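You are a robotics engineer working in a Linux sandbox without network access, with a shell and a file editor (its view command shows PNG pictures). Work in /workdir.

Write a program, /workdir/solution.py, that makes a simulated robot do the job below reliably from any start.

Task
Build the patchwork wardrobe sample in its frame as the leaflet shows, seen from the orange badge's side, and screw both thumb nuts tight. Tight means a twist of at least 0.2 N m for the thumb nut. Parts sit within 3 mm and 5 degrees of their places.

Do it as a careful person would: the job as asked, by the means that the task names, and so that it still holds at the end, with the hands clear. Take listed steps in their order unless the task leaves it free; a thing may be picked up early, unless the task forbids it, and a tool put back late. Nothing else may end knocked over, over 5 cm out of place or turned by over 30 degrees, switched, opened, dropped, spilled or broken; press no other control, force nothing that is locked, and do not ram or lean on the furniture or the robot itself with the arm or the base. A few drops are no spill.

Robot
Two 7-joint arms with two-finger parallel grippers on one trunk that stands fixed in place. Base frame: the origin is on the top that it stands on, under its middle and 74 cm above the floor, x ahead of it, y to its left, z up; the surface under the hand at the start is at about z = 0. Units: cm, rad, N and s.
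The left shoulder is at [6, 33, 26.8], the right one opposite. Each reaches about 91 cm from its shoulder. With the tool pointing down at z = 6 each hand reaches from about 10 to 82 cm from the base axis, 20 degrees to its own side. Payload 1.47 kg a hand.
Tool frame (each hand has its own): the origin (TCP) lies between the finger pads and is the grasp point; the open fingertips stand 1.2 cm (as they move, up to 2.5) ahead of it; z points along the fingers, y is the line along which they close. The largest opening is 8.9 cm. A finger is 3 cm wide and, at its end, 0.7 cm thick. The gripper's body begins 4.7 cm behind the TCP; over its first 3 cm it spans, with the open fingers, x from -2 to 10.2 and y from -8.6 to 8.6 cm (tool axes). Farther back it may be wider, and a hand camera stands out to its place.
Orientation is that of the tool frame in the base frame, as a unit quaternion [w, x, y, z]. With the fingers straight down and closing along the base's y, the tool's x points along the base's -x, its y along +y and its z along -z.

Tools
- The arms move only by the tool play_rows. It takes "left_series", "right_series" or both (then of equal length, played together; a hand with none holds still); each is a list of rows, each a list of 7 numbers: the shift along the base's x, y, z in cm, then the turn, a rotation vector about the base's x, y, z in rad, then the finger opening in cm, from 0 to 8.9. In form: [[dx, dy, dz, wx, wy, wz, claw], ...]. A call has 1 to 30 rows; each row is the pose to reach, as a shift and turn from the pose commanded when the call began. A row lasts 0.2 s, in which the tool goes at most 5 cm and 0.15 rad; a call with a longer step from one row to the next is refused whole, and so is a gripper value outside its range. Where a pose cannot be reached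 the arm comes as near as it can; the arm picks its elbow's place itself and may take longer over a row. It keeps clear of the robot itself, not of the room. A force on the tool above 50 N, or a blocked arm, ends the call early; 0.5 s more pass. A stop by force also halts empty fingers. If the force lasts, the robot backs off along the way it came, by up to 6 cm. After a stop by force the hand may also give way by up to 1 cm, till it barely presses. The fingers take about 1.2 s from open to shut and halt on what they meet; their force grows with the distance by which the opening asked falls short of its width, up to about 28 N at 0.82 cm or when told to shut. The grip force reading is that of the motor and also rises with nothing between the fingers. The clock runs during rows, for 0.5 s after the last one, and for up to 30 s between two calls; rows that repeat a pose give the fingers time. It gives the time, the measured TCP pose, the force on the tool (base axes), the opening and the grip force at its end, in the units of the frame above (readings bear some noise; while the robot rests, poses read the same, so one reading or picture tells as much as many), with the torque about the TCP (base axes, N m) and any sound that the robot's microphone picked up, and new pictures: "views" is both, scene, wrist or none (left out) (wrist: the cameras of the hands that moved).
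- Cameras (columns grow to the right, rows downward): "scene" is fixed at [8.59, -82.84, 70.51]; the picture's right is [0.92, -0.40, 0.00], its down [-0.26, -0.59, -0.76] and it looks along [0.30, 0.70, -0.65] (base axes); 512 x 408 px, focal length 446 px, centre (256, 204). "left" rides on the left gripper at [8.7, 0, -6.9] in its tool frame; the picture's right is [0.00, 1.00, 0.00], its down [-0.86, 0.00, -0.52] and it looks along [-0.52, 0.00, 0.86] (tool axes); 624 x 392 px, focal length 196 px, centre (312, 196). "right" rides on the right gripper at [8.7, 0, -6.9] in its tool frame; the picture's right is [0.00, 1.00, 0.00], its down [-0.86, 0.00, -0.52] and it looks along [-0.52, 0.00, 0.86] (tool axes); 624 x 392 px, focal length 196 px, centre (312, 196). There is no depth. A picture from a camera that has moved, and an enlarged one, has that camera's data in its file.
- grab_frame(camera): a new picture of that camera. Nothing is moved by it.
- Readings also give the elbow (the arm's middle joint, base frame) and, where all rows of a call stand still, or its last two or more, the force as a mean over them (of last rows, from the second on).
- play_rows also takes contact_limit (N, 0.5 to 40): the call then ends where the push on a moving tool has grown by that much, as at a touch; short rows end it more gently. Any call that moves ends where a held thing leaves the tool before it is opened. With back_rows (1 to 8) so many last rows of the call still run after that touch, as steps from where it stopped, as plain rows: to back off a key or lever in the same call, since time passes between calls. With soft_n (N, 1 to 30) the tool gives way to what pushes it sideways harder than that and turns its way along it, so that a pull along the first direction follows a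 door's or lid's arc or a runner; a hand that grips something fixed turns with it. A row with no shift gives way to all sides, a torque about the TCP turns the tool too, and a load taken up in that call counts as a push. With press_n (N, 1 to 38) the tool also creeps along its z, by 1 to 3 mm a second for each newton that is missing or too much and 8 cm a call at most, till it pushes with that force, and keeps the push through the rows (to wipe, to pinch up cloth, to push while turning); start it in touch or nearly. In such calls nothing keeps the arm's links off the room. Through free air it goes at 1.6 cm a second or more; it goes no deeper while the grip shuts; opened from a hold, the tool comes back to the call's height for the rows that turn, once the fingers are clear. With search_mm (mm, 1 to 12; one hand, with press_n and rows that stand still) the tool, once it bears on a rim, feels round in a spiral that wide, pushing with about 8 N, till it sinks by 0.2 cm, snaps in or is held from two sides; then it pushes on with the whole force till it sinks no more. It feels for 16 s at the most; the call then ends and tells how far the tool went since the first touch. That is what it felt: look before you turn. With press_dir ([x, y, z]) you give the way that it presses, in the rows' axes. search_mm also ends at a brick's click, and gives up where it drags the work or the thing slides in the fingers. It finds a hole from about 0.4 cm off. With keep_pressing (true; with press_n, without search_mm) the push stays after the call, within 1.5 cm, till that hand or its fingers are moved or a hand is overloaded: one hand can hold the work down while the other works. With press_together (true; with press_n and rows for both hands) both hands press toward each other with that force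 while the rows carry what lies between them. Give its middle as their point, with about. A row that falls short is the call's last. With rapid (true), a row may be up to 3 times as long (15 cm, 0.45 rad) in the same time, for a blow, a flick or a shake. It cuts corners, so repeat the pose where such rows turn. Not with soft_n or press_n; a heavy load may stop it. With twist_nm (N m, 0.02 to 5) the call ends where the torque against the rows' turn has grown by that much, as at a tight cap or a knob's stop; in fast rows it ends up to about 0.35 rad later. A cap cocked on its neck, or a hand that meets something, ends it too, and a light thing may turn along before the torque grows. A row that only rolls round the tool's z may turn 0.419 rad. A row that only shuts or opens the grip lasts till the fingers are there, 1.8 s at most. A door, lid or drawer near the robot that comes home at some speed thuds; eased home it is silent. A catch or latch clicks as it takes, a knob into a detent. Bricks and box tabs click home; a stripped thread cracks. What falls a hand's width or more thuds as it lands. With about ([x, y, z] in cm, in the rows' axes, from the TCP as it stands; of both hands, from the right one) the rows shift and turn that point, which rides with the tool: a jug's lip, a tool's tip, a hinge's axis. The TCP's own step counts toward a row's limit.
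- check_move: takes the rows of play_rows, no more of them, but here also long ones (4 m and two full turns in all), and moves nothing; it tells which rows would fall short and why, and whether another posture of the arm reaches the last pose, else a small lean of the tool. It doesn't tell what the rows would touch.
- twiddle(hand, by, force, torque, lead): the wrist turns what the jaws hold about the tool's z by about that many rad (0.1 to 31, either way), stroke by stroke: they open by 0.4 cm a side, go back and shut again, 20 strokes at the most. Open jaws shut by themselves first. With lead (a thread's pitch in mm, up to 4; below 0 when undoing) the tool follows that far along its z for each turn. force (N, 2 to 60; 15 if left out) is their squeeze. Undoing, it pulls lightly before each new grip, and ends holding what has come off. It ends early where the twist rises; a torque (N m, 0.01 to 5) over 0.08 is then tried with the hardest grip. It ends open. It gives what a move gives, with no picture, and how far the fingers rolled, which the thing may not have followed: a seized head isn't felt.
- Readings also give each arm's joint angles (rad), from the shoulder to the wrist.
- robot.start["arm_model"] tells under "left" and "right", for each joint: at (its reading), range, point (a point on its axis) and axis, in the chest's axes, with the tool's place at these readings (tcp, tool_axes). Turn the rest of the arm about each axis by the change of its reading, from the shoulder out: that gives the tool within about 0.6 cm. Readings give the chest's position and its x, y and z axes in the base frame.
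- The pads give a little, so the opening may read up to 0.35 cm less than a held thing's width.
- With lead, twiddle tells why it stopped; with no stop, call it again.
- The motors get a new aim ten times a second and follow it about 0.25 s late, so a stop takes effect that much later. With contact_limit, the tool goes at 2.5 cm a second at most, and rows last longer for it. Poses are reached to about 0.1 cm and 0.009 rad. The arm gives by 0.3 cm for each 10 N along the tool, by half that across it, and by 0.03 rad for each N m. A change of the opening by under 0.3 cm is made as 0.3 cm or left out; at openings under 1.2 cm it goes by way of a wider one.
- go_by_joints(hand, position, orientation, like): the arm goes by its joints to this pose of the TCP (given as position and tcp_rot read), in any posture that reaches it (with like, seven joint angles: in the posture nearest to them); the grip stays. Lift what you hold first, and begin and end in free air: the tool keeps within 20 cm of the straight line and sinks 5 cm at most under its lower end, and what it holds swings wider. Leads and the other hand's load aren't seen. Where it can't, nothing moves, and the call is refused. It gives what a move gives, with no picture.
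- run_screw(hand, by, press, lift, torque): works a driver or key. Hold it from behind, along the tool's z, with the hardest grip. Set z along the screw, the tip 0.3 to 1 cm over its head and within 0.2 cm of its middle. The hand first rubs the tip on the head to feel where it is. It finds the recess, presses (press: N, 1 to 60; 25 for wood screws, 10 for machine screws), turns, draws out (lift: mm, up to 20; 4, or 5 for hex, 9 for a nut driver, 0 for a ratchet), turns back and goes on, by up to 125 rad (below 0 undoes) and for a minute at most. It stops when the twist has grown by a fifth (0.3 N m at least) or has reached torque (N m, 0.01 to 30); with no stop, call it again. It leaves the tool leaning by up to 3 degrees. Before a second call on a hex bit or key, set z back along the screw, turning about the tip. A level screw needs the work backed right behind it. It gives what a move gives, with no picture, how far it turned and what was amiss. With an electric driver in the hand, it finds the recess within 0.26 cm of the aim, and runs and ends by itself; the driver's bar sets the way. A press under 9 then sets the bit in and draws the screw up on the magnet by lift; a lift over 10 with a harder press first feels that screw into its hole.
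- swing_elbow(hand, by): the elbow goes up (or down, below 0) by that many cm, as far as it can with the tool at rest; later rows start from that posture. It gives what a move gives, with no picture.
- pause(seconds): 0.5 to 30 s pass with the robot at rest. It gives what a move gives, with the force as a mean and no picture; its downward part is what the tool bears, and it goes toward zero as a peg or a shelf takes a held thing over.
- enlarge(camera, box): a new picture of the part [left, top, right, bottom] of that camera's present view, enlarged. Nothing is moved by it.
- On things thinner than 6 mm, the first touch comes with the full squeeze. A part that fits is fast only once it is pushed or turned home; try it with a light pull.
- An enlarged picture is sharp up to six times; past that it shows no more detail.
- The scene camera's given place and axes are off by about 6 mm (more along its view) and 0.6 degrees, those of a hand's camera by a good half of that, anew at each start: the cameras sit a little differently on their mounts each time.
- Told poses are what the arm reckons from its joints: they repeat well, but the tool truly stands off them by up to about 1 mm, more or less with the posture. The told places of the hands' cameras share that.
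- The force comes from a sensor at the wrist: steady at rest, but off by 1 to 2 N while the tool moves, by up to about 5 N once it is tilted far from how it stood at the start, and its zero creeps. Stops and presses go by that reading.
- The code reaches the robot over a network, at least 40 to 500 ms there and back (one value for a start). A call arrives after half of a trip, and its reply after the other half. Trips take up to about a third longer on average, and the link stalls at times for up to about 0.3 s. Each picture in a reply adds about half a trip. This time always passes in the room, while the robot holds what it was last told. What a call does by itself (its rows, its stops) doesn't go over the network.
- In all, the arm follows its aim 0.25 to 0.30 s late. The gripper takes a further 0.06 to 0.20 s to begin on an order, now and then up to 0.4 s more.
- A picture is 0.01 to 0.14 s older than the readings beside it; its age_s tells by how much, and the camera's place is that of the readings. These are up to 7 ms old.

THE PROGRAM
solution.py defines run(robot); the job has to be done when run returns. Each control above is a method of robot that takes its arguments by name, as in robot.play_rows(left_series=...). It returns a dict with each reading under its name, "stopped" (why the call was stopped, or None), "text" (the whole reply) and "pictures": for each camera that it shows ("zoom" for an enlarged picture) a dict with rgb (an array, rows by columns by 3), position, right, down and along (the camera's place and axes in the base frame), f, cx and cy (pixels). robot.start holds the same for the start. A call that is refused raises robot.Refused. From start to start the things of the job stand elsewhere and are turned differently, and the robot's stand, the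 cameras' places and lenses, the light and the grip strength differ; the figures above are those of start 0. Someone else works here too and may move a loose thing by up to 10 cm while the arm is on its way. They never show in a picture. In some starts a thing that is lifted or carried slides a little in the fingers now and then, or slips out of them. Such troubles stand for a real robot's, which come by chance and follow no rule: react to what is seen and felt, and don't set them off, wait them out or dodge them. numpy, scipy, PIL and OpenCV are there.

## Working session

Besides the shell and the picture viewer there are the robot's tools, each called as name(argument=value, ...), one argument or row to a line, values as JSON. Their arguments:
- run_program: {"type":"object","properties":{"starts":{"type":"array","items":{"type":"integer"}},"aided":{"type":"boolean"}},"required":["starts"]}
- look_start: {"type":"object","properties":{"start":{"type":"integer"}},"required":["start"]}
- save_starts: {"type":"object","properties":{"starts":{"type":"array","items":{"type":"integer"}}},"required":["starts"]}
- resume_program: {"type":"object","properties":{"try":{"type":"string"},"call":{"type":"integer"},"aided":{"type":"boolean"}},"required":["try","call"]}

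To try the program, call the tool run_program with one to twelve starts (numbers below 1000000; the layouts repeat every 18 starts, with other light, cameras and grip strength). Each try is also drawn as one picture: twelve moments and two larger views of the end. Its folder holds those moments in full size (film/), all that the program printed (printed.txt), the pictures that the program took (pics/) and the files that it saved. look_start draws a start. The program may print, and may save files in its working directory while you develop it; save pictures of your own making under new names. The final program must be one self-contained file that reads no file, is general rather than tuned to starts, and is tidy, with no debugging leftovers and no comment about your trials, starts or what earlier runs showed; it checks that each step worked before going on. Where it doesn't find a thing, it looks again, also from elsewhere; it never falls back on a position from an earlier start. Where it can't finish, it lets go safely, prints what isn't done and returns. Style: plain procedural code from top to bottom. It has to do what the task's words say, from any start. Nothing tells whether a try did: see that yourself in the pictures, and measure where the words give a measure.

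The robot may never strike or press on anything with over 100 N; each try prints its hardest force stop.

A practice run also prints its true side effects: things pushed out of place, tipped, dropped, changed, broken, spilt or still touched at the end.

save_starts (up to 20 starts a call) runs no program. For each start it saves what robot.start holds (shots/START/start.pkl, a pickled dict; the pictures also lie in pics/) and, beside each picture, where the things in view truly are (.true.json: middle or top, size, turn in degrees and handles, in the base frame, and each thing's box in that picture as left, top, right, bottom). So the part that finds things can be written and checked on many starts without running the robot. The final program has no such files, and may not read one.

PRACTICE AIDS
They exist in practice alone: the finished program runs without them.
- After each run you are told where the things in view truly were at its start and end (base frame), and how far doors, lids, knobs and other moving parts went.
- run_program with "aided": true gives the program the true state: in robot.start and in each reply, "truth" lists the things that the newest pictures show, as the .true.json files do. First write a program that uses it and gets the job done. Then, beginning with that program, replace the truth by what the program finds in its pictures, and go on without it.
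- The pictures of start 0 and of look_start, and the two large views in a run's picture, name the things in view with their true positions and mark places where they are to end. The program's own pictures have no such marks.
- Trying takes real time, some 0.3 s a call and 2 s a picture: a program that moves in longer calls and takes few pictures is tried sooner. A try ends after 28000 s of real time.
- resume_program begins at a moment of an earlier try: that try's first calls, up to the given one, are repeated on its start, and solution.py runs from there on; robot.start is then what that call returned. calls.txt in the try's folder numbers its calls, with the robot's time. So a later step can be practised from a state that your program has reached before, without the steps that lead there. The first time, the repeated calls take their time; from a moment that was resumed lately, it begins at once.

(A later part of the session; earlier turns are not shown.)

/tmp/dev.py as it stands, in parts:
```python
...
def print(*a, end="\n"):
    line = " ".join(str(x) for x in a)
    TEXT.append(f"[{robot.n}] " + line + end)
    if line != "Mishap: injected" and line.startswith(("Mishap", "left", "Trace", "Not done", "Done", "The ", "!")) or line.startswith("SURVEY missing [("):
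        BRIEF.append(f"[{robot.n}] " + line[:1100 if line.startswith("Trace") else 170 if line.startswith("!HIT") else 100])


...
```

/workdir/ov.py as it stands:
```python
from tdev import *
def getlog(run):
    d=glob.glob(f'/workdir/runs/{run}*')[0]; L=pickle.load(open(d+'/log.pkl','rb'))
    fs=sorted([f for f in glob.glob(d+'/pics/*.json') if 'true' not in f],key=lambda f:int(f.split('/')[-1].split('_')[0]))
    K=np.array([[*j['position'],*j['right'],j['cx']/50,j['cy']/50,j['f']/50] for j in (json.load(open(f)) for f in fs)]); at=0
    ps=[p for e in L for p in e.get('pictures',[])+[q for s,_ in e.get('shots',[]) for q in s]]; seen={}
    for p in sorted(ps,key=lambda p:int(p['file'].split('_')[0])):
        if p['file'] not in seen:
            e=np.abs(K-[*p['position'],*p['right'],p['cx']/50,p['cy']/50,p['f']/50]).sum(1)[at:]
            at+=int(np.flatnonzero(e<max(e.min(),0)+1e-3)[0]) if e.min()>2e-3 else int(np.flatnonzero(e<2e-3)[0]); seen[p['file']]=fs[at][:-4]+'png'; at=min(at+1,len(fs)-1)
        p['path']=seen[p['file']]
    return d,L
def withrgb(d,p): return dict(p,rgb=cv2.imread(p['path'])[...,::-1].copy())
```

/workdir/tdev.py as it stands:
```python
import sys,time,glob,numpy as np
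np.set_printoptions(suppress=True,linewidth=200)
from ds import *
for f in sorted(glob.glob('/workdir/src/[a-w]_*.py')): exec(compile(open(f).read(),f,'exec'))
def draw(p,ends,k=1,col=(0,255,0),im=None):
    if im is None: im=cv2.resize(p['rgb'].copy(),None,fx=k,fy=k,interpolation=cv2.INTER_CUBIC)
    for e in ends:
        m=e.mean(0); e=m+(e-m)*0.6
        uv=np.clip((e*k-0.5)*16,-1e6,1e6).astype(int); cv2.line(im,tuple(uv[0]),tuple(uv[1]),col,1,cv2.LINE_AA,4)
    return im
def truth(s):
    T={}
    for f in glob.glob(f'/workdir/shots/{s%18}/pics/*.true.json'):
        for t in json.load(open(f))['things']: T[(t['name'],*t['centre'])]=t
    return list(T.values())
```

run_program(
  starts=[126,127,130,132,133,135,139,143],
)

```text
start 126: the program ran to its end; ended at 2496 s after 1156 calls; force stops 0; side effects: none; picture: runs/034_start126/film.png
truly, at the start (base frame, cm): grooved stile middle [47.1, 47.2, 10.6], turned -84.0 degrees; grooved stile middle [33.2, -39.6, 10.6], turned -83.0 degrees; tall panel middle [43.2, 31.4, 4.0], turned -97.0 degrees; trim strip middle [26.2, 18.0, 0.6], turned -80.0 degrees; medium panel middle [30.3, -26.0, 2.8], turned -90.0 degrees; trim strip middle [23.0, -11.3, 0.6], turned -88.0 degrees; low panel middle [44.3, -31.1, 1.4], turned -100.0 degrees; medium panel middle [38.4, 32.0, 2.8], turned -97.0 degrees; trim strip middle [18.5, -15.2, 0.6], turned -93.0 degrees; tall panel middle [39.9, -26.0, 4.0], turned -90.0 degrees; trim strip middle [54.4, 18.9, 0.6], turned 4.0 degrees; medium panel middle [33.7, 32.6, 2.8], turned -97.0 degrees; trim strip middle [23.4, 1.3, 0.6], turned 127.0 degrees; low panel middle [23.2, 52.0, 1.4], turned -175.0 degrees; trim strip middle [7.9, -18.9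, 0.6], turned 112.0 degrees; tall panel middle [35.1, -26.0, 4.0], turned -90.0 degrees
truly, at the end (base frame, cm): grooved stile middle [40.5, 9.9, 11.6], turned -90.0 degrees; grooved stile middle [40.5, -2.0, 11.6], turned -90.0 degrees; tall panel middle [40.6, 15.9, 7.4], turned 90.0 degrees; trim strip middle [40.6, -7.9, 9.0], turned -90.0 degrees; medium panel middle [40.6, 15.9, 14.2], turned 90.0 degrees; trim strip middle [40.6, 15.9, 17.0], turned 90.0 degrees; low panel middle [40.5, 16.0, 19.0], turned -90.0 degrees; medium panel middle [40.6, 4.0, 6.2], turned -90.0 degrees; trim strip middle [40.5, 16.0, 11.4], turned 90.0 degrees; tall panel middle [40.6, 4.0, 13.0], turned -90.0 degrees; trim strip middle [40.6, 4.0, 9.0], turned -90.0 degrees; low panel middle [40.6, 3.9, 19.0], turned 90.0 degrees; medium panel middle [40.5, -7.9, 6.2], turned -90.0 degrees; trim strip middle [40.6, 4.0, 17.0], turned 90.0 degrees; low panel middle [40.5, -7.9, 11.0], turned -90.0 degrees; trim strip middle [40.6, -7.9, 13.0], turned 90.0 degrees
[247] Mishap: the right hand did not get to [31. -7. 28.]: stopped in row 4 (right hand): the held thing l
[318] ! SEARCH strip [24.1 -5.8  0.6] [-0. -0. -1.] 0.8
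[606] Mishap: the strip did not come up: stopped in row 5 (right hand): the held thing left the tool; the 
[681] ! SEARCH strip [17.4 -0.6  0.5] [-0. -1. -0.] 0.87
[682] !PLAN ('strip', 'brass', -1) left [17.9 -1.1  0.5] 0.6 hand_over 1254.7
[697] ! OVER strip [0.39 0.01 0.08] [ 0.01 -0.03 -0.02] [0.9  0.46 0.67 0.35 0.42]
[885] Mishap: the nut is not where it was seen
[958] ! SEARCH nut [45.3 18.7  1.3] [ 1.  0. -0.] 0.35
[970] ! SEARCH nut [38.6 43.5  0.8] [ 0.  0. -1.] 0.0
[983] ! SEARCH nut [43.8 19.2 -0.4] [ 0.91  0.29 -0.3 ] 0.3
[997] ! SEARCH nut [45.3 -5.3  0.5] [ 0.   -1.   -0.02] 0.5
[1011] ! SEARCH nut [45.3 -4.8  0.4] [ 0.   -1.   -0.04] 0.36
[1026] ! SEARCH nut [45.3 11.5  0.7] [-0.    1.   -0.02] 0.43
[1026] The nut was not found again.
[1066] Mishap: no part for the next step is at hand
[1156] Done: the wardrobe is built and both nuts are tight.

start 127: the program ran to its end; ended at 1694 s after 797 calls; force stops 0; side effects: none; picture: runs/034_start127/film.png
truly, at the start (base frame, cm): grooved stile middle [42.0, 41.2, 10.6], turned -85.0 degrees; grooved stile middle [23.4, -45.0, 10.6], turned -89.0 degrees; tall panel middle [33.8, 26.3, 4.0], turned -98.0 degrees; medium panel middle [21.2, -34.1, 2.8], turned -96.0 degrees; low panel middle [36.1, -42.2, 1.4], turned 89.0 degrees; medium panel middle [29.1, 27.0, 2.8], turned -98.0 degrees; trim strip middle [0.7, -16.5, 0.6], turned 7.0 degrees; tall panel middle [30.8, -35.1, 4.0], turned -96.0 degrees; trim strip middle [12.9, 4.5, 0.6], turned 114.0 degrees; low panel middle [18.7, 17.6, 1.4], turned 170.0 degrees; medium panel middle [24.3, 27.6, 2.8], turned -98.0 degrees; trim strip middle [21.3, -16.5, 0.6], turned 64.0 degrees; low panel middle [25.9, 53.4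, 1.4], turned 43.0 degrees; trim strip middle [46.3, -9.1, 0.6], turned 67.0 degrees; tall panel middle [26.0, -34.6, 4.0], turned -96.0 degrees; top rail middle [27.3, -2.1, 0.7], turned -88.0 degrees
truly, at the end (base frame, cm): grooved stile middle [35.5, 4.9, 11.6], turned -90.0 degrees; grooved stile middle [35.5, -7.0, 11.6], turned -90.0 degrees; tall panel middle [35.5, 10.9, 7.4], turned 90.0 degrees; medium panel middle [35.5, 11.0, 14.2], turned -90.0 degrees; trim strip middle [35.5, -13.0, 13.0], turned -90.0 degrees; low panel middle [35.5, 10.9, 19.0], turned 90.0 degrees; medium panel middle [35.5, -1.0, 6.2], turned -90.0 degrees; tall panel middle [35.5, -1.0, 13.0], turned -90.0 degrees; low panel middle [35.5, -1.0, 19.0], turned 90.0 degrees; medium panel middle [35.5, -12.9, 6.2], turned -90.0 degrees; trim strip middle [35.5, 10.9, 11.4], turned 90.0 degrees; low panel middle [35.5, -13.0, 11.0], turned 90.0 degrees; trim strip middle [35.5, -12.9, 9.0], turned 90.0 degrees; tall panel middle [35.5, -13.0, 17.0], turned -90.0 degrees; top rail middle [35.5, -1.1, 21.2], turned -90.0 degrees; thumb nut middle [35.5, 16.9, 22.7], turned 124.0 degrees
[725] Mishap: the nut did not come tight on the rail
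[728] Mishap: the left hand did not get to [ 5. 75. 38.]: the arm fell short
[731] Mishap: the left hand did not get to [ 5. 75. 38.]: the arm fell short
[734] Mishap: the left hand did not get to [ 5. 75. 38.]: the arm fell short
[737] Mishap: the left hand did not get to [ 5. 75. 38.]: the arm fell short
[740] Mishap: the left hand did not get to [ 5. 75. 38.]: the arm fell short
[743] Mishap: the left hand did not get to [ 5. 75. 38.]: the arm fell short
[746] Mishap: the left hand did not get to [ 5. 75. 38.]: the arm fell short
[749] Mishap: the left hand did not get to [ 5. 75. 38.]: the arm fell short
[752] Mishap: the left hand did not get to [ 5. 75. 38.]: the arm fell short
[755] Mishap: the left hand did not get to [ 5. 75. 38.]: the arm fell short
[758] Mishap: the left hand did not get to [ 5. 75. 38.]: the arm fell short
[761] Mishap: the left hand did not get to [ 5. 75. 38.]: the arm fell short
[764] Mishap: the left hand did not get to [ 5. 75. 38.]: the arm fell short
[767] Mishap: the left hand did not get to [ 5. 75. 38.]: the arm fell short
[770] Mishap: the left hand did not get to [ 5. 75. 38.]: the arm fell short
[773] Mishap: the left hand did not get to [ 5. 75. 38.]: the arm fell short
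[776] Mishap: the left hand did not get to [ 5. 75. 38.]: the arm fell short
[779] Mishap: the left hand did not get to [ 5. 75. 38.]: the arm fell short
[782] Mishap: the left hand did not get to [ 5. 75. 38.]: the arm fell short
[785] Mishap: the left hand did not get to [ 5. 75. 38.]: the arm fell short
[788] Mishap: the left hand did not get to [ 5. 75. 38.]: the arm fell short
[791] Mishap: the left hand did not get to [ 5. 75. 38.]: the arm fell short
[794] Mishap: the left hand did not get to [ 5. 75. 38.]: the arm fell short
[797] Mishap: the left hand did not get to [ 5. 75. 38.]: the arm fell short
[797] Not done: black nut (left)

start 130: the program ran to its end; ended at 1711 s after 678 calls; force stops 0; side effects: none; picture: runs/034_start130/film.png
truly, at the start (base frame, cm): grooved stile middle [33.6, 34.6, 10.6], turned -102.0 degrees; grooved stile middle [47.9, -48.9, 10.6], turned -91.0 degrees; tall panel middle [44.2, 23.9, 4.0], turned -91.0 degrees; trim strip middle [24.0, 4.6, 0.6], turned 170.0 degrees; medium panel middle [35.0, -33.8, 2.8], turned -96.0 degrees; trim strip middle [23.9, -15.1, 0.6], turned -107.0 degrees; low panel middle [32.9, -59.7, 1.4], turned -150.0 degrees; medium panel middle [39.4, 24.0, 2.8], turned -91.0 degrees; trim strip middle [17.7, -16.7, 0.6], turned 103.0 degrees; tall panel middle [44.6, -34.8, 4.0], turned -96.0 degrees; trim strip middle [28.8, -4.5, 0.6], turned -96.0 degrees; low panel middle [25.3, 43.5, 1.4], turned 24.0 degrees; medium panel middle [34.6, 24.1, 2.8], turned -91.0 degrees; trim strip middle [18.9, 18.4, 0.6], turned -65.0 degrees; low panel middle [52.8, 21.3, 1.4], turned -93.0 degrees; trim strip middle [21.8, -35.0, 0.6], turned -131.0 degrees
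truly, at the end (base frame, cm): grooved stile middle [40.5, 0.0, 11.6], turned -90.0 degrees; grooved stile middle [40.5, -11.9, 11.6], turned -90.0 degrees; tall panel middle [40.5, 6.0, 7.4], turned 90.0 degrees; trim strip middle [40.6, -17.9, 9.0], turned 90.0 degrees; medium panel middle [40.6, 6.0, 14.2], turned -90.0 degrees; trim strip middle [40.6, -6.0, 17.0], turned -90.0 degrees; low panel middle [40.5, 6.0, 19.0], turned -90.0 degrees; medium panel middle [40.6, -5.9, 6.2], turned -90.0 degrees; trim strip middle [40.6, 6.0, 17.0], turned 90.0 degrees; tall panel middle [40.6, -6.0, 13.0], turned -90.0 degrees; trim strip middle [40.6, 6.0, 11.4], turned -90.0 degrees; low panel middle [40.5, -6.0, 19.0], turned -90.0 degrees; medium panel middle [40.6, -17.9, 6.2], turned 90.0 degrees; trim strip middle [40.6, -6.0, 9.0], turned -90.0 degrees; low panel middle [40.5, -17.9, 11.0], turned -90.0 degrees; trim strip middle [40.6, -17.9, 13.0], turned 90.0 degrees
[678] Done: the wardrobe is built and both nuts are tight.

start 132: the program ran to its end; ended at 2035 s after 846 calls; force stops 0; side effects: none; picture: runs/034_start132/film.png
truly, at the start (base frame, cm): grooved stile middle [35.0, 37.1, 10.6], turned -73.0 degrees; grooved stile middle [39.7, -48.5, 10.6], turned -65.0 degrees; tall panel middle [47.9, 25.3, 4.0], turned -76.0 degrees; medium panel middle [26.0, -34.9, 2.8], turned -87.0 degrees; trim strip middle [19.3, -14.5, 0.6], turned -159.0 degrees; low panel middle [32.3, -58.9, 1.4], turned -45.0 degrees; medium panel middle [43.2, 24.2, 2.8], turned -76.0 degrees; tall panel middle [35.6, -34.4, 4.0], turned -87.0 degrees; trim strip middle [58.3, 1.1, 0.6], turned 46.0 degrees; low panel middle [33.9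, 21.9, 2.0], turned -76.0 degrees; medium panel middle [38.5, 23.0, 2.8], turned -76.0 degrees; trim strip middle [12.3, -3.9, 0.6], turned -21.0 degrees; low panel middle [29.2, 20.7, 2.0], turned -76.0 degrees; trim strip middle [52.5, -11.2, 0.6], turned -80.0 degrees; tall panel middle [30.8, -34.6, 4.0], turned -87.0 degrees; top rail middle [31.2, -5.4, 0.7], turned -93.0 degrees
truly, at the end (base frame, cm): grooved stile middle [40.5, 0.0, 11.6], turned -90.0 degrees; grooved stile middle [40.5, -12.0, 11.6], turned -90.0 degrees; tall panel middle [40.5, 5.9, 7.4], turned -90.0 degrees; trim strip middle [40.5, 5.9, 17.0], turned 90.0 degrees; medium panel middle [40.5, 6.0, 14.2], turned 90.0 degrees; trim strip middle [40.5, -6.0, 9.0], turned -90.0 degrees; low panel middle [40.5, 6.0, 19.0], turned -90.0 degrees; medium panel middle [40.5, -6.0, 6.2], turned -90.0 degrees; trim strip middle [40.6, -17.9, 13.0], turned 90.0 degrees; tall panel middle [40.6, -6.0, 13.0], turned -90.0 degrees; trim strip middle [40.6, -17.9, 9.0], turned 90.0 degrees; low panel middle [40.6, -5.9, 19.0], turned -90.0 degrees; medium panel middle [40.5, -17.9, 6.2], turned -90.0 degrees; trim strip middle [40.5, 5.9, 11.4], turned -90.0 degrees; low panel middle [40.6, -17.9, 11.0], turned -90.0 degrees; trim strip middle [40.5, -6.0, 17.0], turned -90.0 degrees
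[719] Mishap: the nut is not where it was seen
[791] ! SEARCH nut [ 19.4 -49.2   0.8] [-0. -0.  1.] 0.91
[846] Done: the wardrobe is built and both nuts are tight.

start 133: the program ran to its end; ended at 2746 s after 1805 calls; force stops 0; side effects: none; picture: runs/034_start133/film.png
truly, at the start (base frame, cm): grooved stile middle [51.9, 34.3, 10.6], turned -82.0 degrees; grooved stile middle [38.8, -55.1, 10.6], turned -72.0 degrees; tall panel middle [52.6, 22.5, 4.0], turned -74.0 degrees; trim strip middle [17.2, 16.8, 0.6], turned -69.0 degrees; medium panel middle [28.5, -40.7, 2.8], turned -92.0 degrees; trim strip middle [22.7, 1.8, 0.6], turned -113.0 degrees; low panel middle [17.1, -28.0, 1.4], turned -83.0 degrees; medium panel middle [48.0, 21.2, 2.8], turned -74.0 degrees; trim strip middle [23.1, -24.1, 0.6], turned -92.0 degrees; tall panel middle [38.1, -41.1, 4.0], turned -92.0 degrees; trim strip middle [54.9, -10.6, 0.6], turned -3.0 degrees; low panel middle [18.6, 37.8, 1.4], turned 177.0 degrees; medium panel middle [43.4, 19.8, 2.8], turned -74.0 degrees; trim strip middle [18.4, -10.4, 0.6], turned -107.0 degrees; low panel middle [34.2, 17.2, 2.0], turned -74.0 degrees; trim strip middle [10.4, 6.1, 0.6], turned 96.0 degrees
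truly, at the end (base frame, cm): grooved stile middle [40.5, -5.0, 11.6], turned -90.0 degrees; grooved stile middle [40.5, -17.0, 11.6], turned -90.0 degrees; tall panel middle [40.5, 1.0, 7.4], turned -90.0 degrees; trim strip middle [40.5, -10.9, 9.0], turned -90.0 degrees; medium panel middle [26.0, -41.5, 2.0], turned -108.0 degrees; trim strip middle [40.6, 0.9, 11.4], turned -90.0 degrees; low panel middle [17.1, -28.0, 1.4], turned -83.0 degrees; medium panel middle [40.5, -10.9, 6.2], turned -90.0 degrees; trim strip middle [23.1, -24.1, 0.6], turned -92.0 degrees; tall panel middle [40.6, -10.9, 13.0], turned -90.0 degrees; trim strip middle [40.6, -22.9, 9.0], turned 90.0 degrees; low panel middle [18.6, 37.8, 1.4], turned 177.0 degrees; medium panel middle [40.5, -22.9, 6.2], turned -90.0 degrees; trim strip middle [18.4, -10.4, 0.6], turned -107.0 degrees; low panel middle [40.5, -22.9, 11.0], turned -90.0 degrees; trim strip middle [10.4, 6.1, 0.6], turned 96.0 degrees
[239] Mishap: the strip is not where it was seen
[325] ! SEARCH strip [25.3 18.6  0.5] [ 0. -0. -1.] 0.73
[458] Mishap: the right hand did not get to [30. -0. 31.]: stopped in row 5 (right hand): the held thing l
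[530] ! SEARCH medium [ 28.6 -41.1   2.2] [ 0.  0. -1.] 0.27
[543] ! SEARCH medium [ 28.9 -41.1   2.2] [-0.  0.  1.] 0.36
[556] ! SEARCH medium [ 27.2 -41.1   0.5] [-0. -1.  0.] 0.36
[569] ! SEARCH medium [ 28.9 -41.1   2.2] [0. 0. 1.] 0.32
[582] ! SEARCH medium [ 29.5 -37.4   6.5] [1.   0.04 0.06] 0.29
[596] ! SEARCH medium [ 28.9 -41.1   2.2] [-0.  0. -1.] 0.33
[609] ! SEARCH medium [ 28.8 -41.8   5.5] [1. 0. 0.] 0.32
[609] The medium was not found again.
[609] Mishap: no part for the next step is at hand
[666] SURVEY missing [('medium', 'brown')] [('low', 0.44), ('nut', 0.37), ('nut', 0.36)]
[736] ! SEARCH medium [ 27.7 -36.7   5.5] [-0.99 -0.11  0.04] 0.28
[749] ! SEARCH medium [ 27.7 -36.6   6. ] [0.99 0.09 0.04] 0.26
[764] ! SEARCH medium [48.  21.5  1.7] [ 0.06 -0.01  1.  ] 0.37
[777] ! SEARCH medium [ 27.5 -41.9   0.4] [-0.    0.05 -1.  ] 0.38
[791] ! SEARCH medium [44.8 19.4  2.9] [ 0.03 -0.21  0.98] 0.33
[791] The medium was not found again.
[791] Mishap: no part for the next step is at hand
[852] SURVEY missing [('medium', 'brown')] [('low', 0.44), ('nut', 0.37), ('nut', 0.36)]
[921] ! SEARCH medium [ 30.2 -36.2   5.5] [-1. -0. -0.] 0.29
[934] ! SEARCH medium [ 27.5 -36.4   5.5] [ 1.  0. -0.] 0.27
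[949] ! SEARCH medium [48.5 20.8  2.2] [ 0. -0. -1.] 0.39
...
[1734] ! SEARCH medium [ 27.2 -41.1   0.5] [0. 1. 0.] 0.39
[1747] ! SEARCH medium [ 29.2 -40.6   3.5] [-0.21 -0.02  0.98] 0.31
[1747] The medium was not found again.
[1747] Mishap: no part for the next step is at hand
[1804] SURVEY missing [('medium', 'brown')] [('low', 0.44), ('nut', 0.37), ('nut', 0.36)]
[1805] Not done: brown medium (left), brass strip (left), brass strip (middle), brass strip (right), white

start 135: the program ran to its end; ended at 2308 s after 1241 calls; force stops 0; side effects: none; picture: runs/034_start135/film.png
truly, at the start (base frame, cm): grooved stile middle [35.4, 45.4, 10.6], turned -98.0 degrees; grooved stile middle [24.4, -41.7, 10.6], turned -97.0 degrees; tall panel middle [38.7, 27.5, 4.0], turned -90.0 degrees; trim strip middle [10.7, -2.4, 0.6], turned 102.0 degrees; medium panel middle [19.0, -29.6, 2.8], turned -92.0 degrees; trim strip middle [8.5, -12.0, 0.6], turned -178.0 degrees; low panel middle [15.8, -56.1, 1.4], turned -77.0 degrees; medium panel middle [33.9, 27.5, 2.8], turned -90.0 degrees; tall panel middle [28.6, -30.0, 4.0], turned -92.0 degrees; trim strip middle [13.7, 9.2, 0.6], turned -7.0 degrees; low panel middle [9.3, 25.4, 1.4], turned 4.0 degrees; medium panel middle [29.1, 27.6, 2.8], turned -90.0 degrees; trim strip middle [15.3, -1.9, 0.6], turned -99.0 degrees; low panel middle [19.9, 41.8, 1.4], turned 40.0 degrees; trim strip middle [42.2, 12.6, 0.6], turned -133.0 degrees; tall panel middle [23.8, -29.8, 4.0], turned -92.0 degrees
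truly, at the end (base frame, cm): grooved stile middle [30.5, 5.0, 11.6], turned -90.0 degrees; tall panel middle [30.5, 10.9, 7.4], turned -90.0 degrees; medium panel middle [30.5, 11.0, 14.2], turned 91.0 degrees; trim strip middle [30.5, 11.0, 17.0], turned 90.0 degrees; low panel middle [30.5, 11.0, 19.0], turned -90.0 degrees; medium panel middle [30.5, -1.0, 6.2], turned -90.0 degrees; tall panel middle [30.6, -1.0, 13.0], turned -90.0 degrees; trim strip middle [30.5, -13.0, 9.0], turned -91.0 degrees; medium panel middle [30.5, -12.9, 6.2], turned -90.0 degrees; trim strip middle [30.5, 10.9, 11.4], turned 90.0 degrees; low panel middle [30.5, -12.9, 11.0], turned 89.0 degrees; trim strip middle [30.6, -1.0, 9.0], turned -90.0 degrees; top rail middle [30.6, -1.1, 21.2], turned -90.0 degrees; thumb nut middle [30.5, 16.9, 22.7], turned -26.0 degrees
[277] Mishap: the strip did not come up: stopped in row 7 (right hand): the held thing left the tool; the 
[349] ! SEARCH strip [42.1 12.6  0.6] [-0.  0.  1.] 0.91
[357] Mishap: the strip is not where it was seen
[428] ! SEARCH strip [  3.3 -14.5   0.6] [-0.  0. -1.] 0.96
[561] Mishap: the low did not come up: stopped in row 5 (left hand): the held thing left the tool; the com
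[636] ! SEARCH low [19.9 41.9  1.4] [0. 0. 1.] 0.98
[884] !HIT ['play', 'descend', 'lower_onto_table', 'put_down', 'do_one'] left [41.49, 6.91, 5.88] ft hand): the arm was blocked (forearm on something outside) [15.39, 29.9, 54.
[884] Mishap: the way down to the table is blocked
[958] ! SEARCH low [41.7  0.9  1.4] [-0. -0.  1.] 0.99
[997] Mishap: the rail did not come up: stopped in row 6 (left hand): the held thing left the tool; the co
[1072] ! SEARCH rail [21.5 -0.9  0.6] [-0. -0. -1.] 0.91
[1241] Done: the wardrobe is built and both nuts are tight.

start 139: the program ran to its end; ended at 1585 s after 671 calls; force stops 0; side effects: none; picture: runs/034_start139/film.png
truly, at the start (base frame, cm): grooved stile middle [38.9, 70.4, 10.6], turned -104.0 degrees; grooved stile middle [32.9, -17.1, 10.6], turned -84.0 degrees; tall panel middle [44.5, 53.5, 4.0], turned -93.0 degrees; trim strip middle [23.9, 38.5, 0.6], turned 94.0 degrees; medium panel middle [35.9, -3.8, 2.8], turned -92.0 degrees; trim strip middle [20.0, 25.5, 0.6], turned -133.0 degrees; medium panel middle [39.7, 53.8, 2.8], turned -93.0 degrees; trim strip middle [14.0, 47.0, 0.6], turned 87.0 degrees; tall panel middle [45.5, -4.1, 4.0], turned -92.0 degrees; trim strip middle [52.8, 23.1, 0.6], turned 105.0 degrees; low panel middle [56.0, 47.7, 1.4], turned 110.0 degrees; medium panel middle [34.9, 54.1, 2.8], turned -93.0 degrees; trim strip middle [56.9, 8.9, 0.6], turned -169.0 degrees; low panel middle [9.8, 66.6, 1.4], turned 72.0 degrees; trim strip middle [16.6, -1.9, 0.6], turned -177.0 degrees; tall panel middle [40.7, -4.0, 4.0], turned -92.0 degrees
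truly, at the end (base frame, cm): grooved stile middle [40.5, 30.0, 11.6], turned -90.0 degrees; tall panel middle [40.5, 36.0, 7.4], turned 90.0 degrees; trim strip middle [40.5, 24.0, 17.0], turned 90.0 degrees; medium panel middle [40.5, 36.0, 14.2], turned -90.0 degrees; trim strip middle [40.5, 12.0, 13.0], turned -90.0 degrees; low panel middle [40.5, 36.0, 19.0], turned 90.0 degrees; medium panel middle [40.5, 24.0, 6.2], turned -90.0 degrees; trim strip middle [40.5, 36.0, 17.0], turned 90.0 degrees; tall panel middle [40.5, 24.0, 13.0], turned -90.0 degrees; trim strip middle [40.5, 24.0, 9.0], turned 90.0 degrees; low panel middle [40.5, 24.0, 19.0], turned 90.0 degrees; medium panel middle [40.5, 12.1, 6.2], turned -90.0 degrees; trim strip middle [40.5, 36.0, 11.4], turned -90.0 degrees; tall panel middle [40.5, 12.1, 17.0], turned 90.0 degrees; top rail middle [40.5, 24.0, 21.2], turned -90.0 degrees; thumb nut middle [40.5, 41.9, 22.7], turned -145.0 degrees
[671] Done: the wardrobe is built and both nuts are tight.

start 143: the program ran to its end; ended at 1807 s after 769 calls; force stops 0; side effects: none; picture: runs/034_start143/film.png
truly, at the start (base frame, cm): grooved stile middle [35.4, 53.7, 10.6], turned -62.0 degrees; grooved stile middle [41.1, -31.8, 10.6], turned -128.0 degrees; tall panel middle [38.3, 38.8, 4.0], turned -96.0 degrees; trim strip middle [18.5, 29.0, 0.6], turned 180.0 degrees; medium panel middle [31.0, -18.8, 2.8], turned -98.0 degrees; low panel middle [26.2, -18.2, 2.0], turned -98.0 degrees; medium panel middle [33.6, 39.3, 2.8], turned -96.0 degrees; trim strip middle [12.6, -8.7, 0.6], turned 179.0 degrees; tall panel middle [40.5, -20.1, 4.0], turned -98.0 degrees; trim strip middle [12.2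, 11.6, 0.6], turned -34.0 degrees; medium panel middle [28.8, 39.9, 2.8], turned -96.0 degrees; trim strip middle [56.2, 4.9, 0.6], turned 16.0 degrees; low panel middle [50.3, 36.1, 1.4], turned -134.0 degrees; trim strip middle [50.0, 14.6, 0.6], turned 107.0 degrees; tall panel middle [35.7, -19.5, 4.0], turned -98.0 degrees; top rail middle [27.2, 8.1, 0.7], turned -90.0 degrees
truly, at the end (base frame, cm): grooved stile middle [35.5, 15.0, 11.6], turned -90.0 degrees; tall panel middle [35.6, 21.0, 7.4], turned 90.0 degrees; medium panel middle [35.5, 21.0, 14.2], turned -90.0 degrees; trim strip middle [35.6, 21.0, 17.0], turned 90.0 degrees; low panel middle [35.6, 21.0, 19.0], turned -90.0 degrees; medium panel middle [35.5, 9.0, 6.2], turned -90.0 degrees; tall panel middle [35.6, 9.0, 13.0], turned -90.0 degrees; medium panel middle [35.5, -2.9, 6.2], turned -90.0 degrees; trim strip middle [35.6, 20.9, 11.4], turned 90.0 degrees; low panel middle [35.5, -3.0, 11.0], turned -90.0 degrees; trim strip middle [35.6, 9.0, 9.0], turned 90.0 degrees; top rail middle [35.6, 9.1, 21.2], turned -90.0 degrees; thumb nut middle [35.5, 26.9, 22.7], turned 142.0 degrees
[429] Mishap: the strip is not where it was seen
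[512] ! SEARCH strip [17.8 -8.3  0.6] [-0.  0.  1.] 0.65
[769] Done: the wardrobe is built and both nuts are tight.
```

```bash
cd /workdir; tail -n +1 runs/034_start127/dev.txt | grep -v "CANNOT\|ELBOW\|like" | awk -F'[][]' '$2>=660 && $2<735' | cut -c1-420
```

```text
[665] HELD nut [-0.029 -0.07  -0.011 -0.     0.    -0.   ] 1.0 1.0
[666] FRAME [-0.07  0.01] 1.0
[670]   feel 0 0.07 [-0.9, 0.2, 0.9] True
[676]   twiddle None [ 35.52 -18.91  24.92] [']]', 'fingers', 'rolled:', '19.199', 'strokes:', '7']
[677]   twiddle None [ 35.44 -18.9   24.53] [']]', 'fingers', 'rolled:', '15.708', 'strokes:', '6']
[678]   twiddle the twist at the wrist rose to the torque asked for [ 35.55 -18.9   24.45] ['e', 'wrist', 'rose', 'to', 'the', 'torque', 'asked', 'for']
[681] PLAN ('nut', 'black', 1) left [17.8 44.2  1.6] 1.5 put_down 1410.0
[684] PART nut [ 0.06  0.1   0.   -0.  ] [1.] table
[686] PART nut [ 0.02 -0.01  0.   -0.  ] [1.] table
[688]   down 0.0 [-0.03 -0.02] [0.3, -0.7, 0.8] None
[689]   gap 2.67 2.6
[695]   down -0.02 [ 0.04 -0.06] [1.2, -1.2, 1.0] stopped in row 14 (left hand): the force on the tool changed by as muc
[699] PLAN ('nut', 'black', 1) left [20.   4.   1.6] 0.8 set_in 1443.7
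[702] PART nut [ 0.04 -0.13  0.01 -0.  ] [1.] table
[704] PART nut [ 0.03 -0.02  0.01 -0.  ] [1.] table
[706]   down -0.01 [ 0.   -0.04] [0.2, -0.4, 0.0] None
[707]   gap 2.67 2.6
[713] HELD nut [-0.067  0.044 -0.004  0.    -0.    -0.   ] 1.0 1.0
[714] FRAME [0.04 0.04] 1.0
[717]   feel 0 -0.01 [0.3, 0.2, 0.9] True
[722]   twiddle None [35.45 16.83 25.2 ] [']]', 'fingers', 'rolled:', '19.722', 'strokes:', '7']
[723]   twiddle None [35.43 16.9  25.23] [']]', 'fingers', 'rolled:', '15.708', 'strokes:', '6']
[724]   twiddle the twist at the wrist rose to the torque asked for [35.41 16.85 25.25] ['e', 'wrist', 'rose', 'to', 'the', 'torque', 'asked', 'for']
[725] Mishap: the nut did not come tight on the rail
[728] SHORT [41.56 41.23 35.53] [2.246, -1.698, -0.398, 1.843, -1.23, 2.717, -3.063] ["left hand out of reach, approached as far as the arm can: row 9 (row 9: the arm would meet the robot's body; short by 2.3 cm and 0.017 rad)"]
[728] Mishap: the left hand did not get to [ 5. 75. 38.]: the arm fell short
[731] SHORT [41.54 41.2  35.54] [2.246, -1.696, -0.4, 1.845, -1.23, 2.719, -3.061] ["left hand out of reach, approached as far as the arm can: row 1 (row 1: the arm would meet the robot's body; short by 3.2 cm and 0.035 rad)"]
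[731] Mishap: the left hand did not get to [ 5. 75. 38.]: the arm fell short
[734] SHORT [41.54 41.2  35.54] [2.246, -1.696, -0.4, 1.845, -1.23, 2.719, -3.061] ["left hand out of reach, approached as far as the arm can: row 1 (row 1: the arm would meet the robot's body; short by 3.2 cm and 0.035 rad)"]
[734] Mishap: the left hand did not get to [ 5. 75. 38.]: the arm fell short
```

```bash
cd /workdir; python3 - <<'E'
from ov import *
d,L=getlog('034_start127')
for e in L:
    if 640<e['call']<735:
        r=e['state']['reply']; print(e['call'],e['tag'],r['left_position'],r['left_joint angles'],r['left_elbow'], r['right_joint angles'])
E
grep "ELBOW\|UNWIND" runs/034_start127/dev.txt | tail -4 | cut -c1-250; sed -n 715,730p runs/034_start127/calls.txt; grep -h twiddle runs/034_*/dev.txt | cut -c1-150 | awk '{$2="";print}' | sed 's/the twist at the wrist rose to the torque asked for/TIGHT/' | cut -c1-90
```

```text
647 step [35.46, -1.07, 32.12] [0.817, -0.096, 0.038, 1.88, 0.003, 1.363, 2.426] [7.51, 31.11, 56.51] [-0.564, -0.311, -0.857, 1.798, -0.23, 1.55, 0.202]
653 measure_part [4.75, 74.93, 37.97] [-0.134, -0.576, -1.056, 1.778, -0.499, 1.658, 0.438] [-8.31, 35.71, 52.81] [0.349, -0.33, -0.251, 2.704, -0.115, 0.763, -0.977]
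655 measure_part [4.75, 74.93, 37.98] [-0.134, -0.576, -1.056, 1.778, -0.499, 1.658, 0.438] [-8.31, 35.71, 52.81] [0.363, -0.15, -0.272, 2.759, -0.079, 0.531, -1.012]
662 measure_held [4.75, 74.93, 37.98] [-0.134, -0.574, -1.056, 1.778, -0.499, 1.658, 0.438] [-8.21, 35.68, 52.82] [0.386, -0.864, 0.162, 2.534, 0.122, 1.463, -0.272]
665 measure_frame [4.75, 74.93, 37.97] [-0.134, -0.576, -1.056, 1.778, -0.499, 1.656, 0.438] [-8.31, 35.7, 52.82] [0.25, -0.627, 0.182, 2.403, 0.112, 1.361, -0.072]
679 step [4.75, 74.93, 37.98] [-0.136, -0.572, -1.054, 1.778, -0.497, 1.656, 0.436] [-8.2, 35.7, 52.8] [0.173, -0.541, 0.208, 2.225, 0.101, 1.438, 0.478]
683 measure_part [21.33, 45.68, 11.55] [0.15, -0.675, -0.771, 2.8, -0.489, 1.283, 0.206] [-8.71, 38.9, 52.02] [-0.644, -0.279, -0.803, 1.794, -0.199, 1.548, 0.173]
685 measure_part [19.49, 44.93, 5.98] [0.127, -0.564, -0.867, 2.923, -0.569, 1.061, 0.199] [-6.19, 38.61, 53.39] [-0.644, -0.281, -0.803, 1.794, -0.199, 1.548, 0.173]
697 step [22.82, 6.81, 11.49] [0.469, -0.37, 0.349, 2.756, 0.653, 0.845, 1.11] [-0.09, 34.1, 55.88] [-0.646, -0.279, -0.803, 1.794, -0.199, 1.548, 0.173]
701 measure_part [19.96, 3.94, 11.99] [0.792, -0.351, 0.342, 2.714, 0.168, 0.766, 0.209] [0.91, 35.61, 56.0] [-0.646, -0.281, -0.803, 1.794, -0.199, 1.548, 0.173]
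703 measure_part [20.03, 3.84, 6.12] [0.763, -0.159, 0.38, 2.765, 0.117, 0.525, 0.253] [4.79, 31.49, 56.48] [-0.646, -0.281, -0.803, 1.794, -0.199, 1.548, 0.173]
710 measure_held [25.42, 16.75, 29.18] [0.695, -0.796, 0.003, 2.51, 0.0, 1.428, -0.108] [-7.3, 44.01, 50.99] [-0.646, -0.279, -0.803, 1.794, -0.199, 1.548, 0.173]
713 measure_frame [32.52, 16.74, 29.21] [0.576, -0.579, -0.023, 2.382, -0.007, 1.337, 0.052] [-3.7, 39.52, 54.2] [-0.646, -0.281, -0.803, 1.794, -0.199, 1.548, 0.175]
727 step [35.47, 16.91, 34.25] [2.072, -1.126, -0.824, 2.086, -0.764, 1.892, -2.545] [21.31, 53.01, 42.6] [-0.646, -0.279, -0.801, 1.794, -0.199, 1.548, 0.173]
730 step [41.54, 41.2, 35.54] [2.246, -1.696, -0.4, 1.845, -1.23, 2.719, -3.061] [26.1, 54.91, 27.89] [-0.646, -0.279, -0.801, 1.794, -0.199, 1.548, 0.173]
733 step [41.54, 41.2, 35.54] [2.246, -1.696, -0.4, 1.845, -1.23, 2.719, -3.061] [26.1, 54.91, 27.89] [-0.646, -0.279, -0.801, 1.794, -0.199, 1.548, 0.173]
[382] ELBOW left 6 [-0.014, -0.693, -1.066, 1.761, -0.6, 1.726, 0.531] [383] 1 [-0.557, -0.312, -0.862, 1.796, -0.232, 1.552, 0.211] None [ 0.08 -0.    0.02]
[409] UNWIND right [0.829, -0.155, 0.12, 1.656, 0.017, 1.637, -0.016] None
[506] ELBOW right 11 [1.009, -1.232, 0.628, 2.325, 0.627, 1.904, 1.34] [507] 1 [1.97, -0.824, 0.241, 2.391, 0.176, 1.559, 1.997] None [0.02 0.03 0.02]
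[524] ELBOW right 9 [0.168, -0.904, -1.026, 1.731, -0.78, 1.878, 0.682] [525] 1 [-0.52, -0.323, -0.888, 1.796, -0.248, 1.553, 0.222] None [-0.03 -0.04 -0.09]
715 1469.0 s play_rows
716 1469.8 s play_rows
717 1472.4 s play_rows
718 1473.8 s play_rows
719 1474.6 s play_rows
720 1475.5 s play_rows
721 1476.3 s play_rows
722 1542.5 s twiddle
723 1605.0 s twiddle
724 1631.2 s twiddle
725 1632.6 s play_rows
726 1633.4 s play_rows
727 1634.3 s play_rows
728 1636.7 s play_rows
729 1637.5 s play_rows
730 1638.3 s play_rows
[1061]  None [ 40.51 -13.89 25.26] [']]', 'fingers', 'rolled:', '19.373', 'strokes:', '7']
[1062]  None [ 40.46 -13.87 25.12] [']]', 'fingers', 'rolled:', '15.708', 'strokes:', '6']
[1063]  TIGHT [ 40.54 -13.86 25.05] ['e', 'wrist', 'rose', 'to', 'the', 'torque', 'asked',
[1152]  None [40.55 21.86 25.18] ['.0]]', 'fingers', 'rolled:', '18.5', 'strokes:', '7']
[1153]  None [40.51 21.92 24.86] [']]', 'fingers', 'rolled:', '15.708', 'strokes:', '6']
[1154]  TIGHT [40.47 21.91 24.79] ['e', 'wrist', 'rose', 'to', 'the', 'torque', 'asked', '
[676]  None [ 35.52 -18.91 24.92] [']]', 'fingers', 'rolled:', '19.199', 'strokes:', '7']
[677]  None [ 35.44 -18.9 24.53] [']]', 'fingers', 'rolled:', '15.708', 'strokes:', '6']
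[678]  TIGHT [ 35.55 -18.9 24.45] ['e', 'wrist', 'rose', 'to', 'the', 'torque', 'asked', '
[722]  None [35.45 16.83 25.2 ] [']]', 'fingers', 'rolled:', '19.722', 'strokes:', '7']
[723]  None [35.43 16.9 25.23] [']]', 'fingers', 'rolled:', '15.708', 'strokes:', '6']
[724]  TIGHT [35.41 16.85 25.25] ['e', 'wrist', 'rose', 'to', 'the', 'torque', 'asked', 'f
[608]  None [ 40.5 -23.93 25.16] ['.0]]', 'fingers', 'rolled:', '18.5', 'strokes:', '7']
[609]  None [ 40.53 -23.94 24.98] [']]', 'fingers', 'rolled:', '16.755', 'strokes:', '6']
[610]  TIGHT [ 40.5 -23.91 24.93] ['e', 'wrist', 'rose', 'to', 'the', 'torque', 'asked', '
[674]  None [40.39 11.94 25.01] [']]', 'fingers', 'rolled:', '18.326', 'strokes:', '7']
[675]  None [40.54 11.95 24.67] [']]', 'fingers', 'rolled:', '15.708', 'strokes:', '6']
[676]  TIGHT [40.53 11.95 24.62] ['e', 'wrist', 'rose', 'to', 'the', 'torque', 'asked', 'f
[708]  None [ 40.47 -23.86 24.87] [']]', 'fingers', 'rolled:', '19.548', 'strokes:', '7']
[709]  None [ 40.54 -23.89 24.51] [']]', 'fingers', 'rolled:', '15.533', 'strokes:', '6']
[710]  TIGHT [ 40.52 -23.82 24.4 ] ['e', 'wrist', 'rose', 'to', 'the', 'torque', 'asked', 
[842]  None [40.58 11.89 25.18] [']]', 'fingers', 'rolled:', '18.326', 'strokes:', '7']
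[843]  None [40.51 11.95 24.9 ] [']]', 'fingers', 'rolled:', '15.708', 'strokes:', '6']
[844]  TIGHT [40.52 11.85 24.77] ['e', 'wrist', 'rose', 'to', 'the', 'torque', 'asked', 'f
[1169]  None [30.49 16.87 25.1 ] ['1', 'fingers', 'rolled:', '19.897', 'strokes:', '7']
[1170]  None [30.46 16.89 24.87] ['1', 'fingers', 'rolled:', '15.533', 'strokes:', '6']
[1171]  TIGHT [30.42 16.91 24.83] ['e', 'wrist', 'rose', 'to', 'the', 'torque', 'asked', '
[1237]  None [ 30.46 -18.87 24.98] ['1', 'fingers', 'rolled:', '19.199', 'strokes:', '7']
[1238]  None [ 30.5 -18.85 24.6 ] ['1', 'fingers', 'rolled:', '15.708', 'strokes:', '6']
[1239]  TIGHT [ 30.5 -18.86 24.61] ['e', 'wrist', 'rose', 'to', 'the', 'torque', 'asked', 
[608]  None [40.43 6.15 25.16] [']]', 'fingers', 'rolled:', '18.326', 'strokes:', '7']
[609]  None [40.48 6.19 24.83] [']]', 'fingers', 'rolled:', '15.708', 'strokes:', '6']
[610]  TIGHT [40.49 6.2 24.76] ['e', 'wrist', 'rose', 'to', 'the', 'torque', 'asked', 'for
[666]  None [40.51 41.86 24.91] [']]', 'fingers', 'rolled:', '19.548', 'strokes:', '7']
[667]  None [40.54 41.88 24.69] [']]', 'fingers', 'rolled:', '15.533', 'strokes:', '6']
[668]  TIGHT [40.49 41.9 24.48] ['e', 'wrist', 'rose', 'to', 'the', 'torque', 'asked', 'fo
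[708]  None [35.53 26.88 25.15] [']]', 'fingers', 'rolled:', '19.722', 'strokes:', '7']
[709]  None [35.43 26.89 25. ] [']]', 'fingers', 'rolled:', '15.708', 'strokes:', '6']
[710]  TIGHT [35.46 26.92 24.91] ['e', 'wrist', 'rose', 'to', 'the', 'torque', 'asked', 'f
[765]  None [35.38 -8.82 25.14] [']]', 'fingers', 'rolled:', '19.199', 'strokes:', '7']
[766]  None [35.51 -8.88 24.98] [']]', 'fingers', 'rolled:', '15.708', 'strokes:', '6']
[767]  TIGHT [35.48 -8.89 24.88] ['e', 'wrist', 'rose', 'to', 'the', 'torque', 'asked', 'f
```

```bash
cd /workdir; cat t28.py t27.py t25.py t24.py ov.py; grep -v "CANNOT\|ELBOW" runs/034_start133/dev.txt | awk -F'[][]' '$2>=440 && $2<612' | cut -c1-200
```

```text
# t28.py RUN call... : pictures taken at or after these calls
from ov import *
d,L=getlog(sys.argv[1]); ps=sorted([q for e in L for s,_ in e.get('shots',[]) for q in s],key=lambda p:int(p['file'].split('_')[0]))
ps+= [p for e in L if e['tag']=='best_fit' for p in e['pictures']]
ims=[]
for c in sys.argv[2:]:
    p=min((p for p in ps if int(p['file'].split('_')[0])>=int(c)),key=lambda p:int(p['file'].split('_')[0])); im=withrgb(d,p)['rgb']; cv2.putText(im,p['file'],(3,18),0,.6,(255,255,0),2); ims.append(im)
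mont(ims,min(3,len(ims)),'/tmp/a.png',.7)
# t27.py RUN CALL : overlay of best_fit
from ov import *
d,L=getlog(sys.argv[1]); e=[e for e in L if e['tag']=='best_fit' and e['call']==int(sys.argv[2])][0]
state.update(e['state']); P=[withrgb(d,p) for p in e['pictures']]; _,kind,G=e['args']
for g in G[:3]:
  for w in turned_ways(kind,g):
    pose,share=fit_pose(P,kind,w,0.5,0.15); print(corners_of(kind,pose).mean(0).round(2),pose[1][:,2].round(2),pose[1][2].round(2),round(share,2))
pose,share=best_fit(P,kind,G); print('best',corners_of(kind,pose).mean(0).round(2),pose[1][:,2].round(2),pose[1][2].round(2),round(share,2))
ims=[draw(p,project(p,posed(part_seen_from(kind,(p['position']-pose[0])@pose[1]),pose))) for p in P]
mont(ims,2,'/tmp/a.png',1)
# t25.py RUN CALL : shows the filled volume of a logged search and its candidates
from ov import *
d,L=getlog(sys.argv[1]); first=[withrgb(d,p) for p in [e for e in L if e['tag']=='find_parts'][0]['pictures']]
e=[e for e in L if e['tag']=='newly_filled' and e['call']>=int(sys.argv[2])][0]
state.update(e['state']); state['first pictures']=first; S=[withrgb(d,p) for p in e['pictures']]; _,part,corner,counts=e['args']
F=newly_filled(S,part,corner,counts); C=likely_poses(part['kind'],F,corner); out=[]
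for s,p in C:
    if all(unlike(part['kind'],p,q)>3 for q in out) and len(out)<6: out.append(p); print(round(float(s),2),corners_of(part['kind'],p).mean(0).round(1))
ims=[cv2.resize(cv2.cvtColor(np.uint8(255*np.clip(x,0,1))[::-1,::-1],cv2.COLOR_GRAY2RGB),(392,392),interpolation=0) for x in (F[...,1],F.max(2))]
m=np.array([[float(v) for v in sys.argv[3:6]]]); p=max(S,key=lambda p:view_of(p,m)[1][0])
cv2.imwrite('/tmp/a.png',np.hstack(ims+[p['rgb']])[...,::-1]); print(corner)
# replay logged searches:  t24.py RUN[:lo:hi]...
from ov import *
for r in sys.argv[1:]:
    r,lo,hi=(r.split(':')+[0,1e9])[:3] if ':' in r else (r,0,1e9)
    d,L=getlog(r); first=[withrgb(d,p) for p in [e for e in L if e['tag']=='find_parts'][0]['pictures']]
    for e in L:
        if not float(lo)<=e['call']<=float(hi): continue
        if e['tag']=='newly_filled':
            state.update(e['state']); state['first pictures']=first; S=[withrgb(d,p) for p in e['pictures']]; _,part,corner,counts=e['args']; t=time.time()
            C=likely_poses(part['kind'],newly_filled(S,part,corner,counts),corner); out=[]
            for s,p in C:
                if all(unlike(part['kind'],p,q)>3 for _,q in out) and len(out)<3: out.append((s,p))
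            print(r[4:],e['call'],part['kind'],[(round(float(s),2),corners_of(part['kind'],p).mean(0).round(1).tolist()) for s,p in out])
        if e['tag']=='best_fit':
            P=[withrgb(d,p) for p in e['pictures']]; _,kind,G=e['args']
            pose,share=best_fit(P,kind,G); print('   ',e['call'],len(P),corners_of(kind,pose).mean(0).round(2),pose[1][2].round(2),round(share,2),end=' '); could_be(part,pose,P)
from tdev import *
def getlog(run):
    d=glob.glob(f'/workdir/runs/{run}*')[0]; L=pickle.load(open(d+'/log.pkl','rb'))
    fs=sorted([f for f in glob.glob(d+'/pics/*.json') if 'true' not in f],key=lambda f:int(f.split('/')[-1].split('_')[0]))
    K=np.array([[*j['position'],*j['right'],j['cx']/50,j['cy']/50,j['f']/50] for j in (json.load(open(f)) for f in fs)]); at=0
    ps=[p for e in L for p in e.get('pictures',[])+[q for s,_ in e.get('shots',[]) for q in s]]; seen={}
    for p in sorted(ps,key=lambda p:int(p['file'].split('_')[0])):
        if p['file'] not in seen:
            e=np.abs(K-[*p['position'],*p['right'],p['cx']/50,p['cy']/50,p['f']/50]).sum(1)[at:]
            at+=int(np.flatnonzero(e<max(e.min(),0)+1e-3)[0]) if e.min()>2e-3 else int(np.flatnonzero(e<2e-3)[0]); seen[p['file']]=fs[at][:-4]+'png'; at=min(at+1,len(fs)-1)
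        p['path']=seen[p['file']]
    return d,L
def withrgb(d,p): return dict(p,rgb=cv2.imread(p['path'])[...,::-1].copy())
[440] FRAME [ 0.13 -0.  ] 1.0
[443]   level [-0.4, 0.1, -0.6] None
[444]   down -0.03 [0.1 0. ] [-1.1, -0.7, 3.6] None
[448] PLAN ('medium', 'brown', 1) right [ 28.5 -40.7   5. ] 2.5 set_in 762.2
[451] PART medium [ 0.07  0.06  0.   -0.01] [0.84 1.  ] rack
[453] PART medium [-0.05 -0.07  0.03 -0.  ] [0.79 0.88] rack
[455]   down -0.01 [0.   0.05] [-0.1, 0.1, 0.1] None
[456]   gap 1.01 1.0
[458] SHORT [ 29.08 -42.12  30.57] [-0.382, -0.81, 0.005, 2.477, 0.002, 1.475, 1.229] ['stopped in row 5 (right hand): the held thing left the tool; the commanded pose is now the measured one']
[458] Mishap: the right hand did not get to [30. -0. 31.]: stopped in row 5 (right hand): the held thing left the tool; the commanded pose is now the measured one
[530] ! SEARCH medium [ 28.6 -41.1   2.2] [ 0.  0. -1.] 0.27
[543] ! SEARCH medium [ 28.9 -41.1   2.2] [-0.  0.  1.] 0.36
[556] ! SEARCH medium [ 27.2 -41.1   0.5] [-0. -1.  0.] 0.36
[569] ! SEARCH medium [ 28.9 -41.1   2.2] [0. 0. 1.] 0.32
[582] ! SEARCH medium [ 29.5 -37.4   6.5] [1.   0.04 0.06] 0.29
[596] ! SEARCH medium [ 28.9 -41.1   2.2] [-0.  0. -1.] 0.33
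[609] ! SEARCH medium [ 28.8 -41.8   5.5] [1. 0. 0.] 0.32
[609] The medium was not found again.
[609] Mishap: no part for the next step is at hand
```

```bash
cd /workdir; python3 t28.py 034_start133 519 522 525 528 545 551
```

```text
(no output)
```

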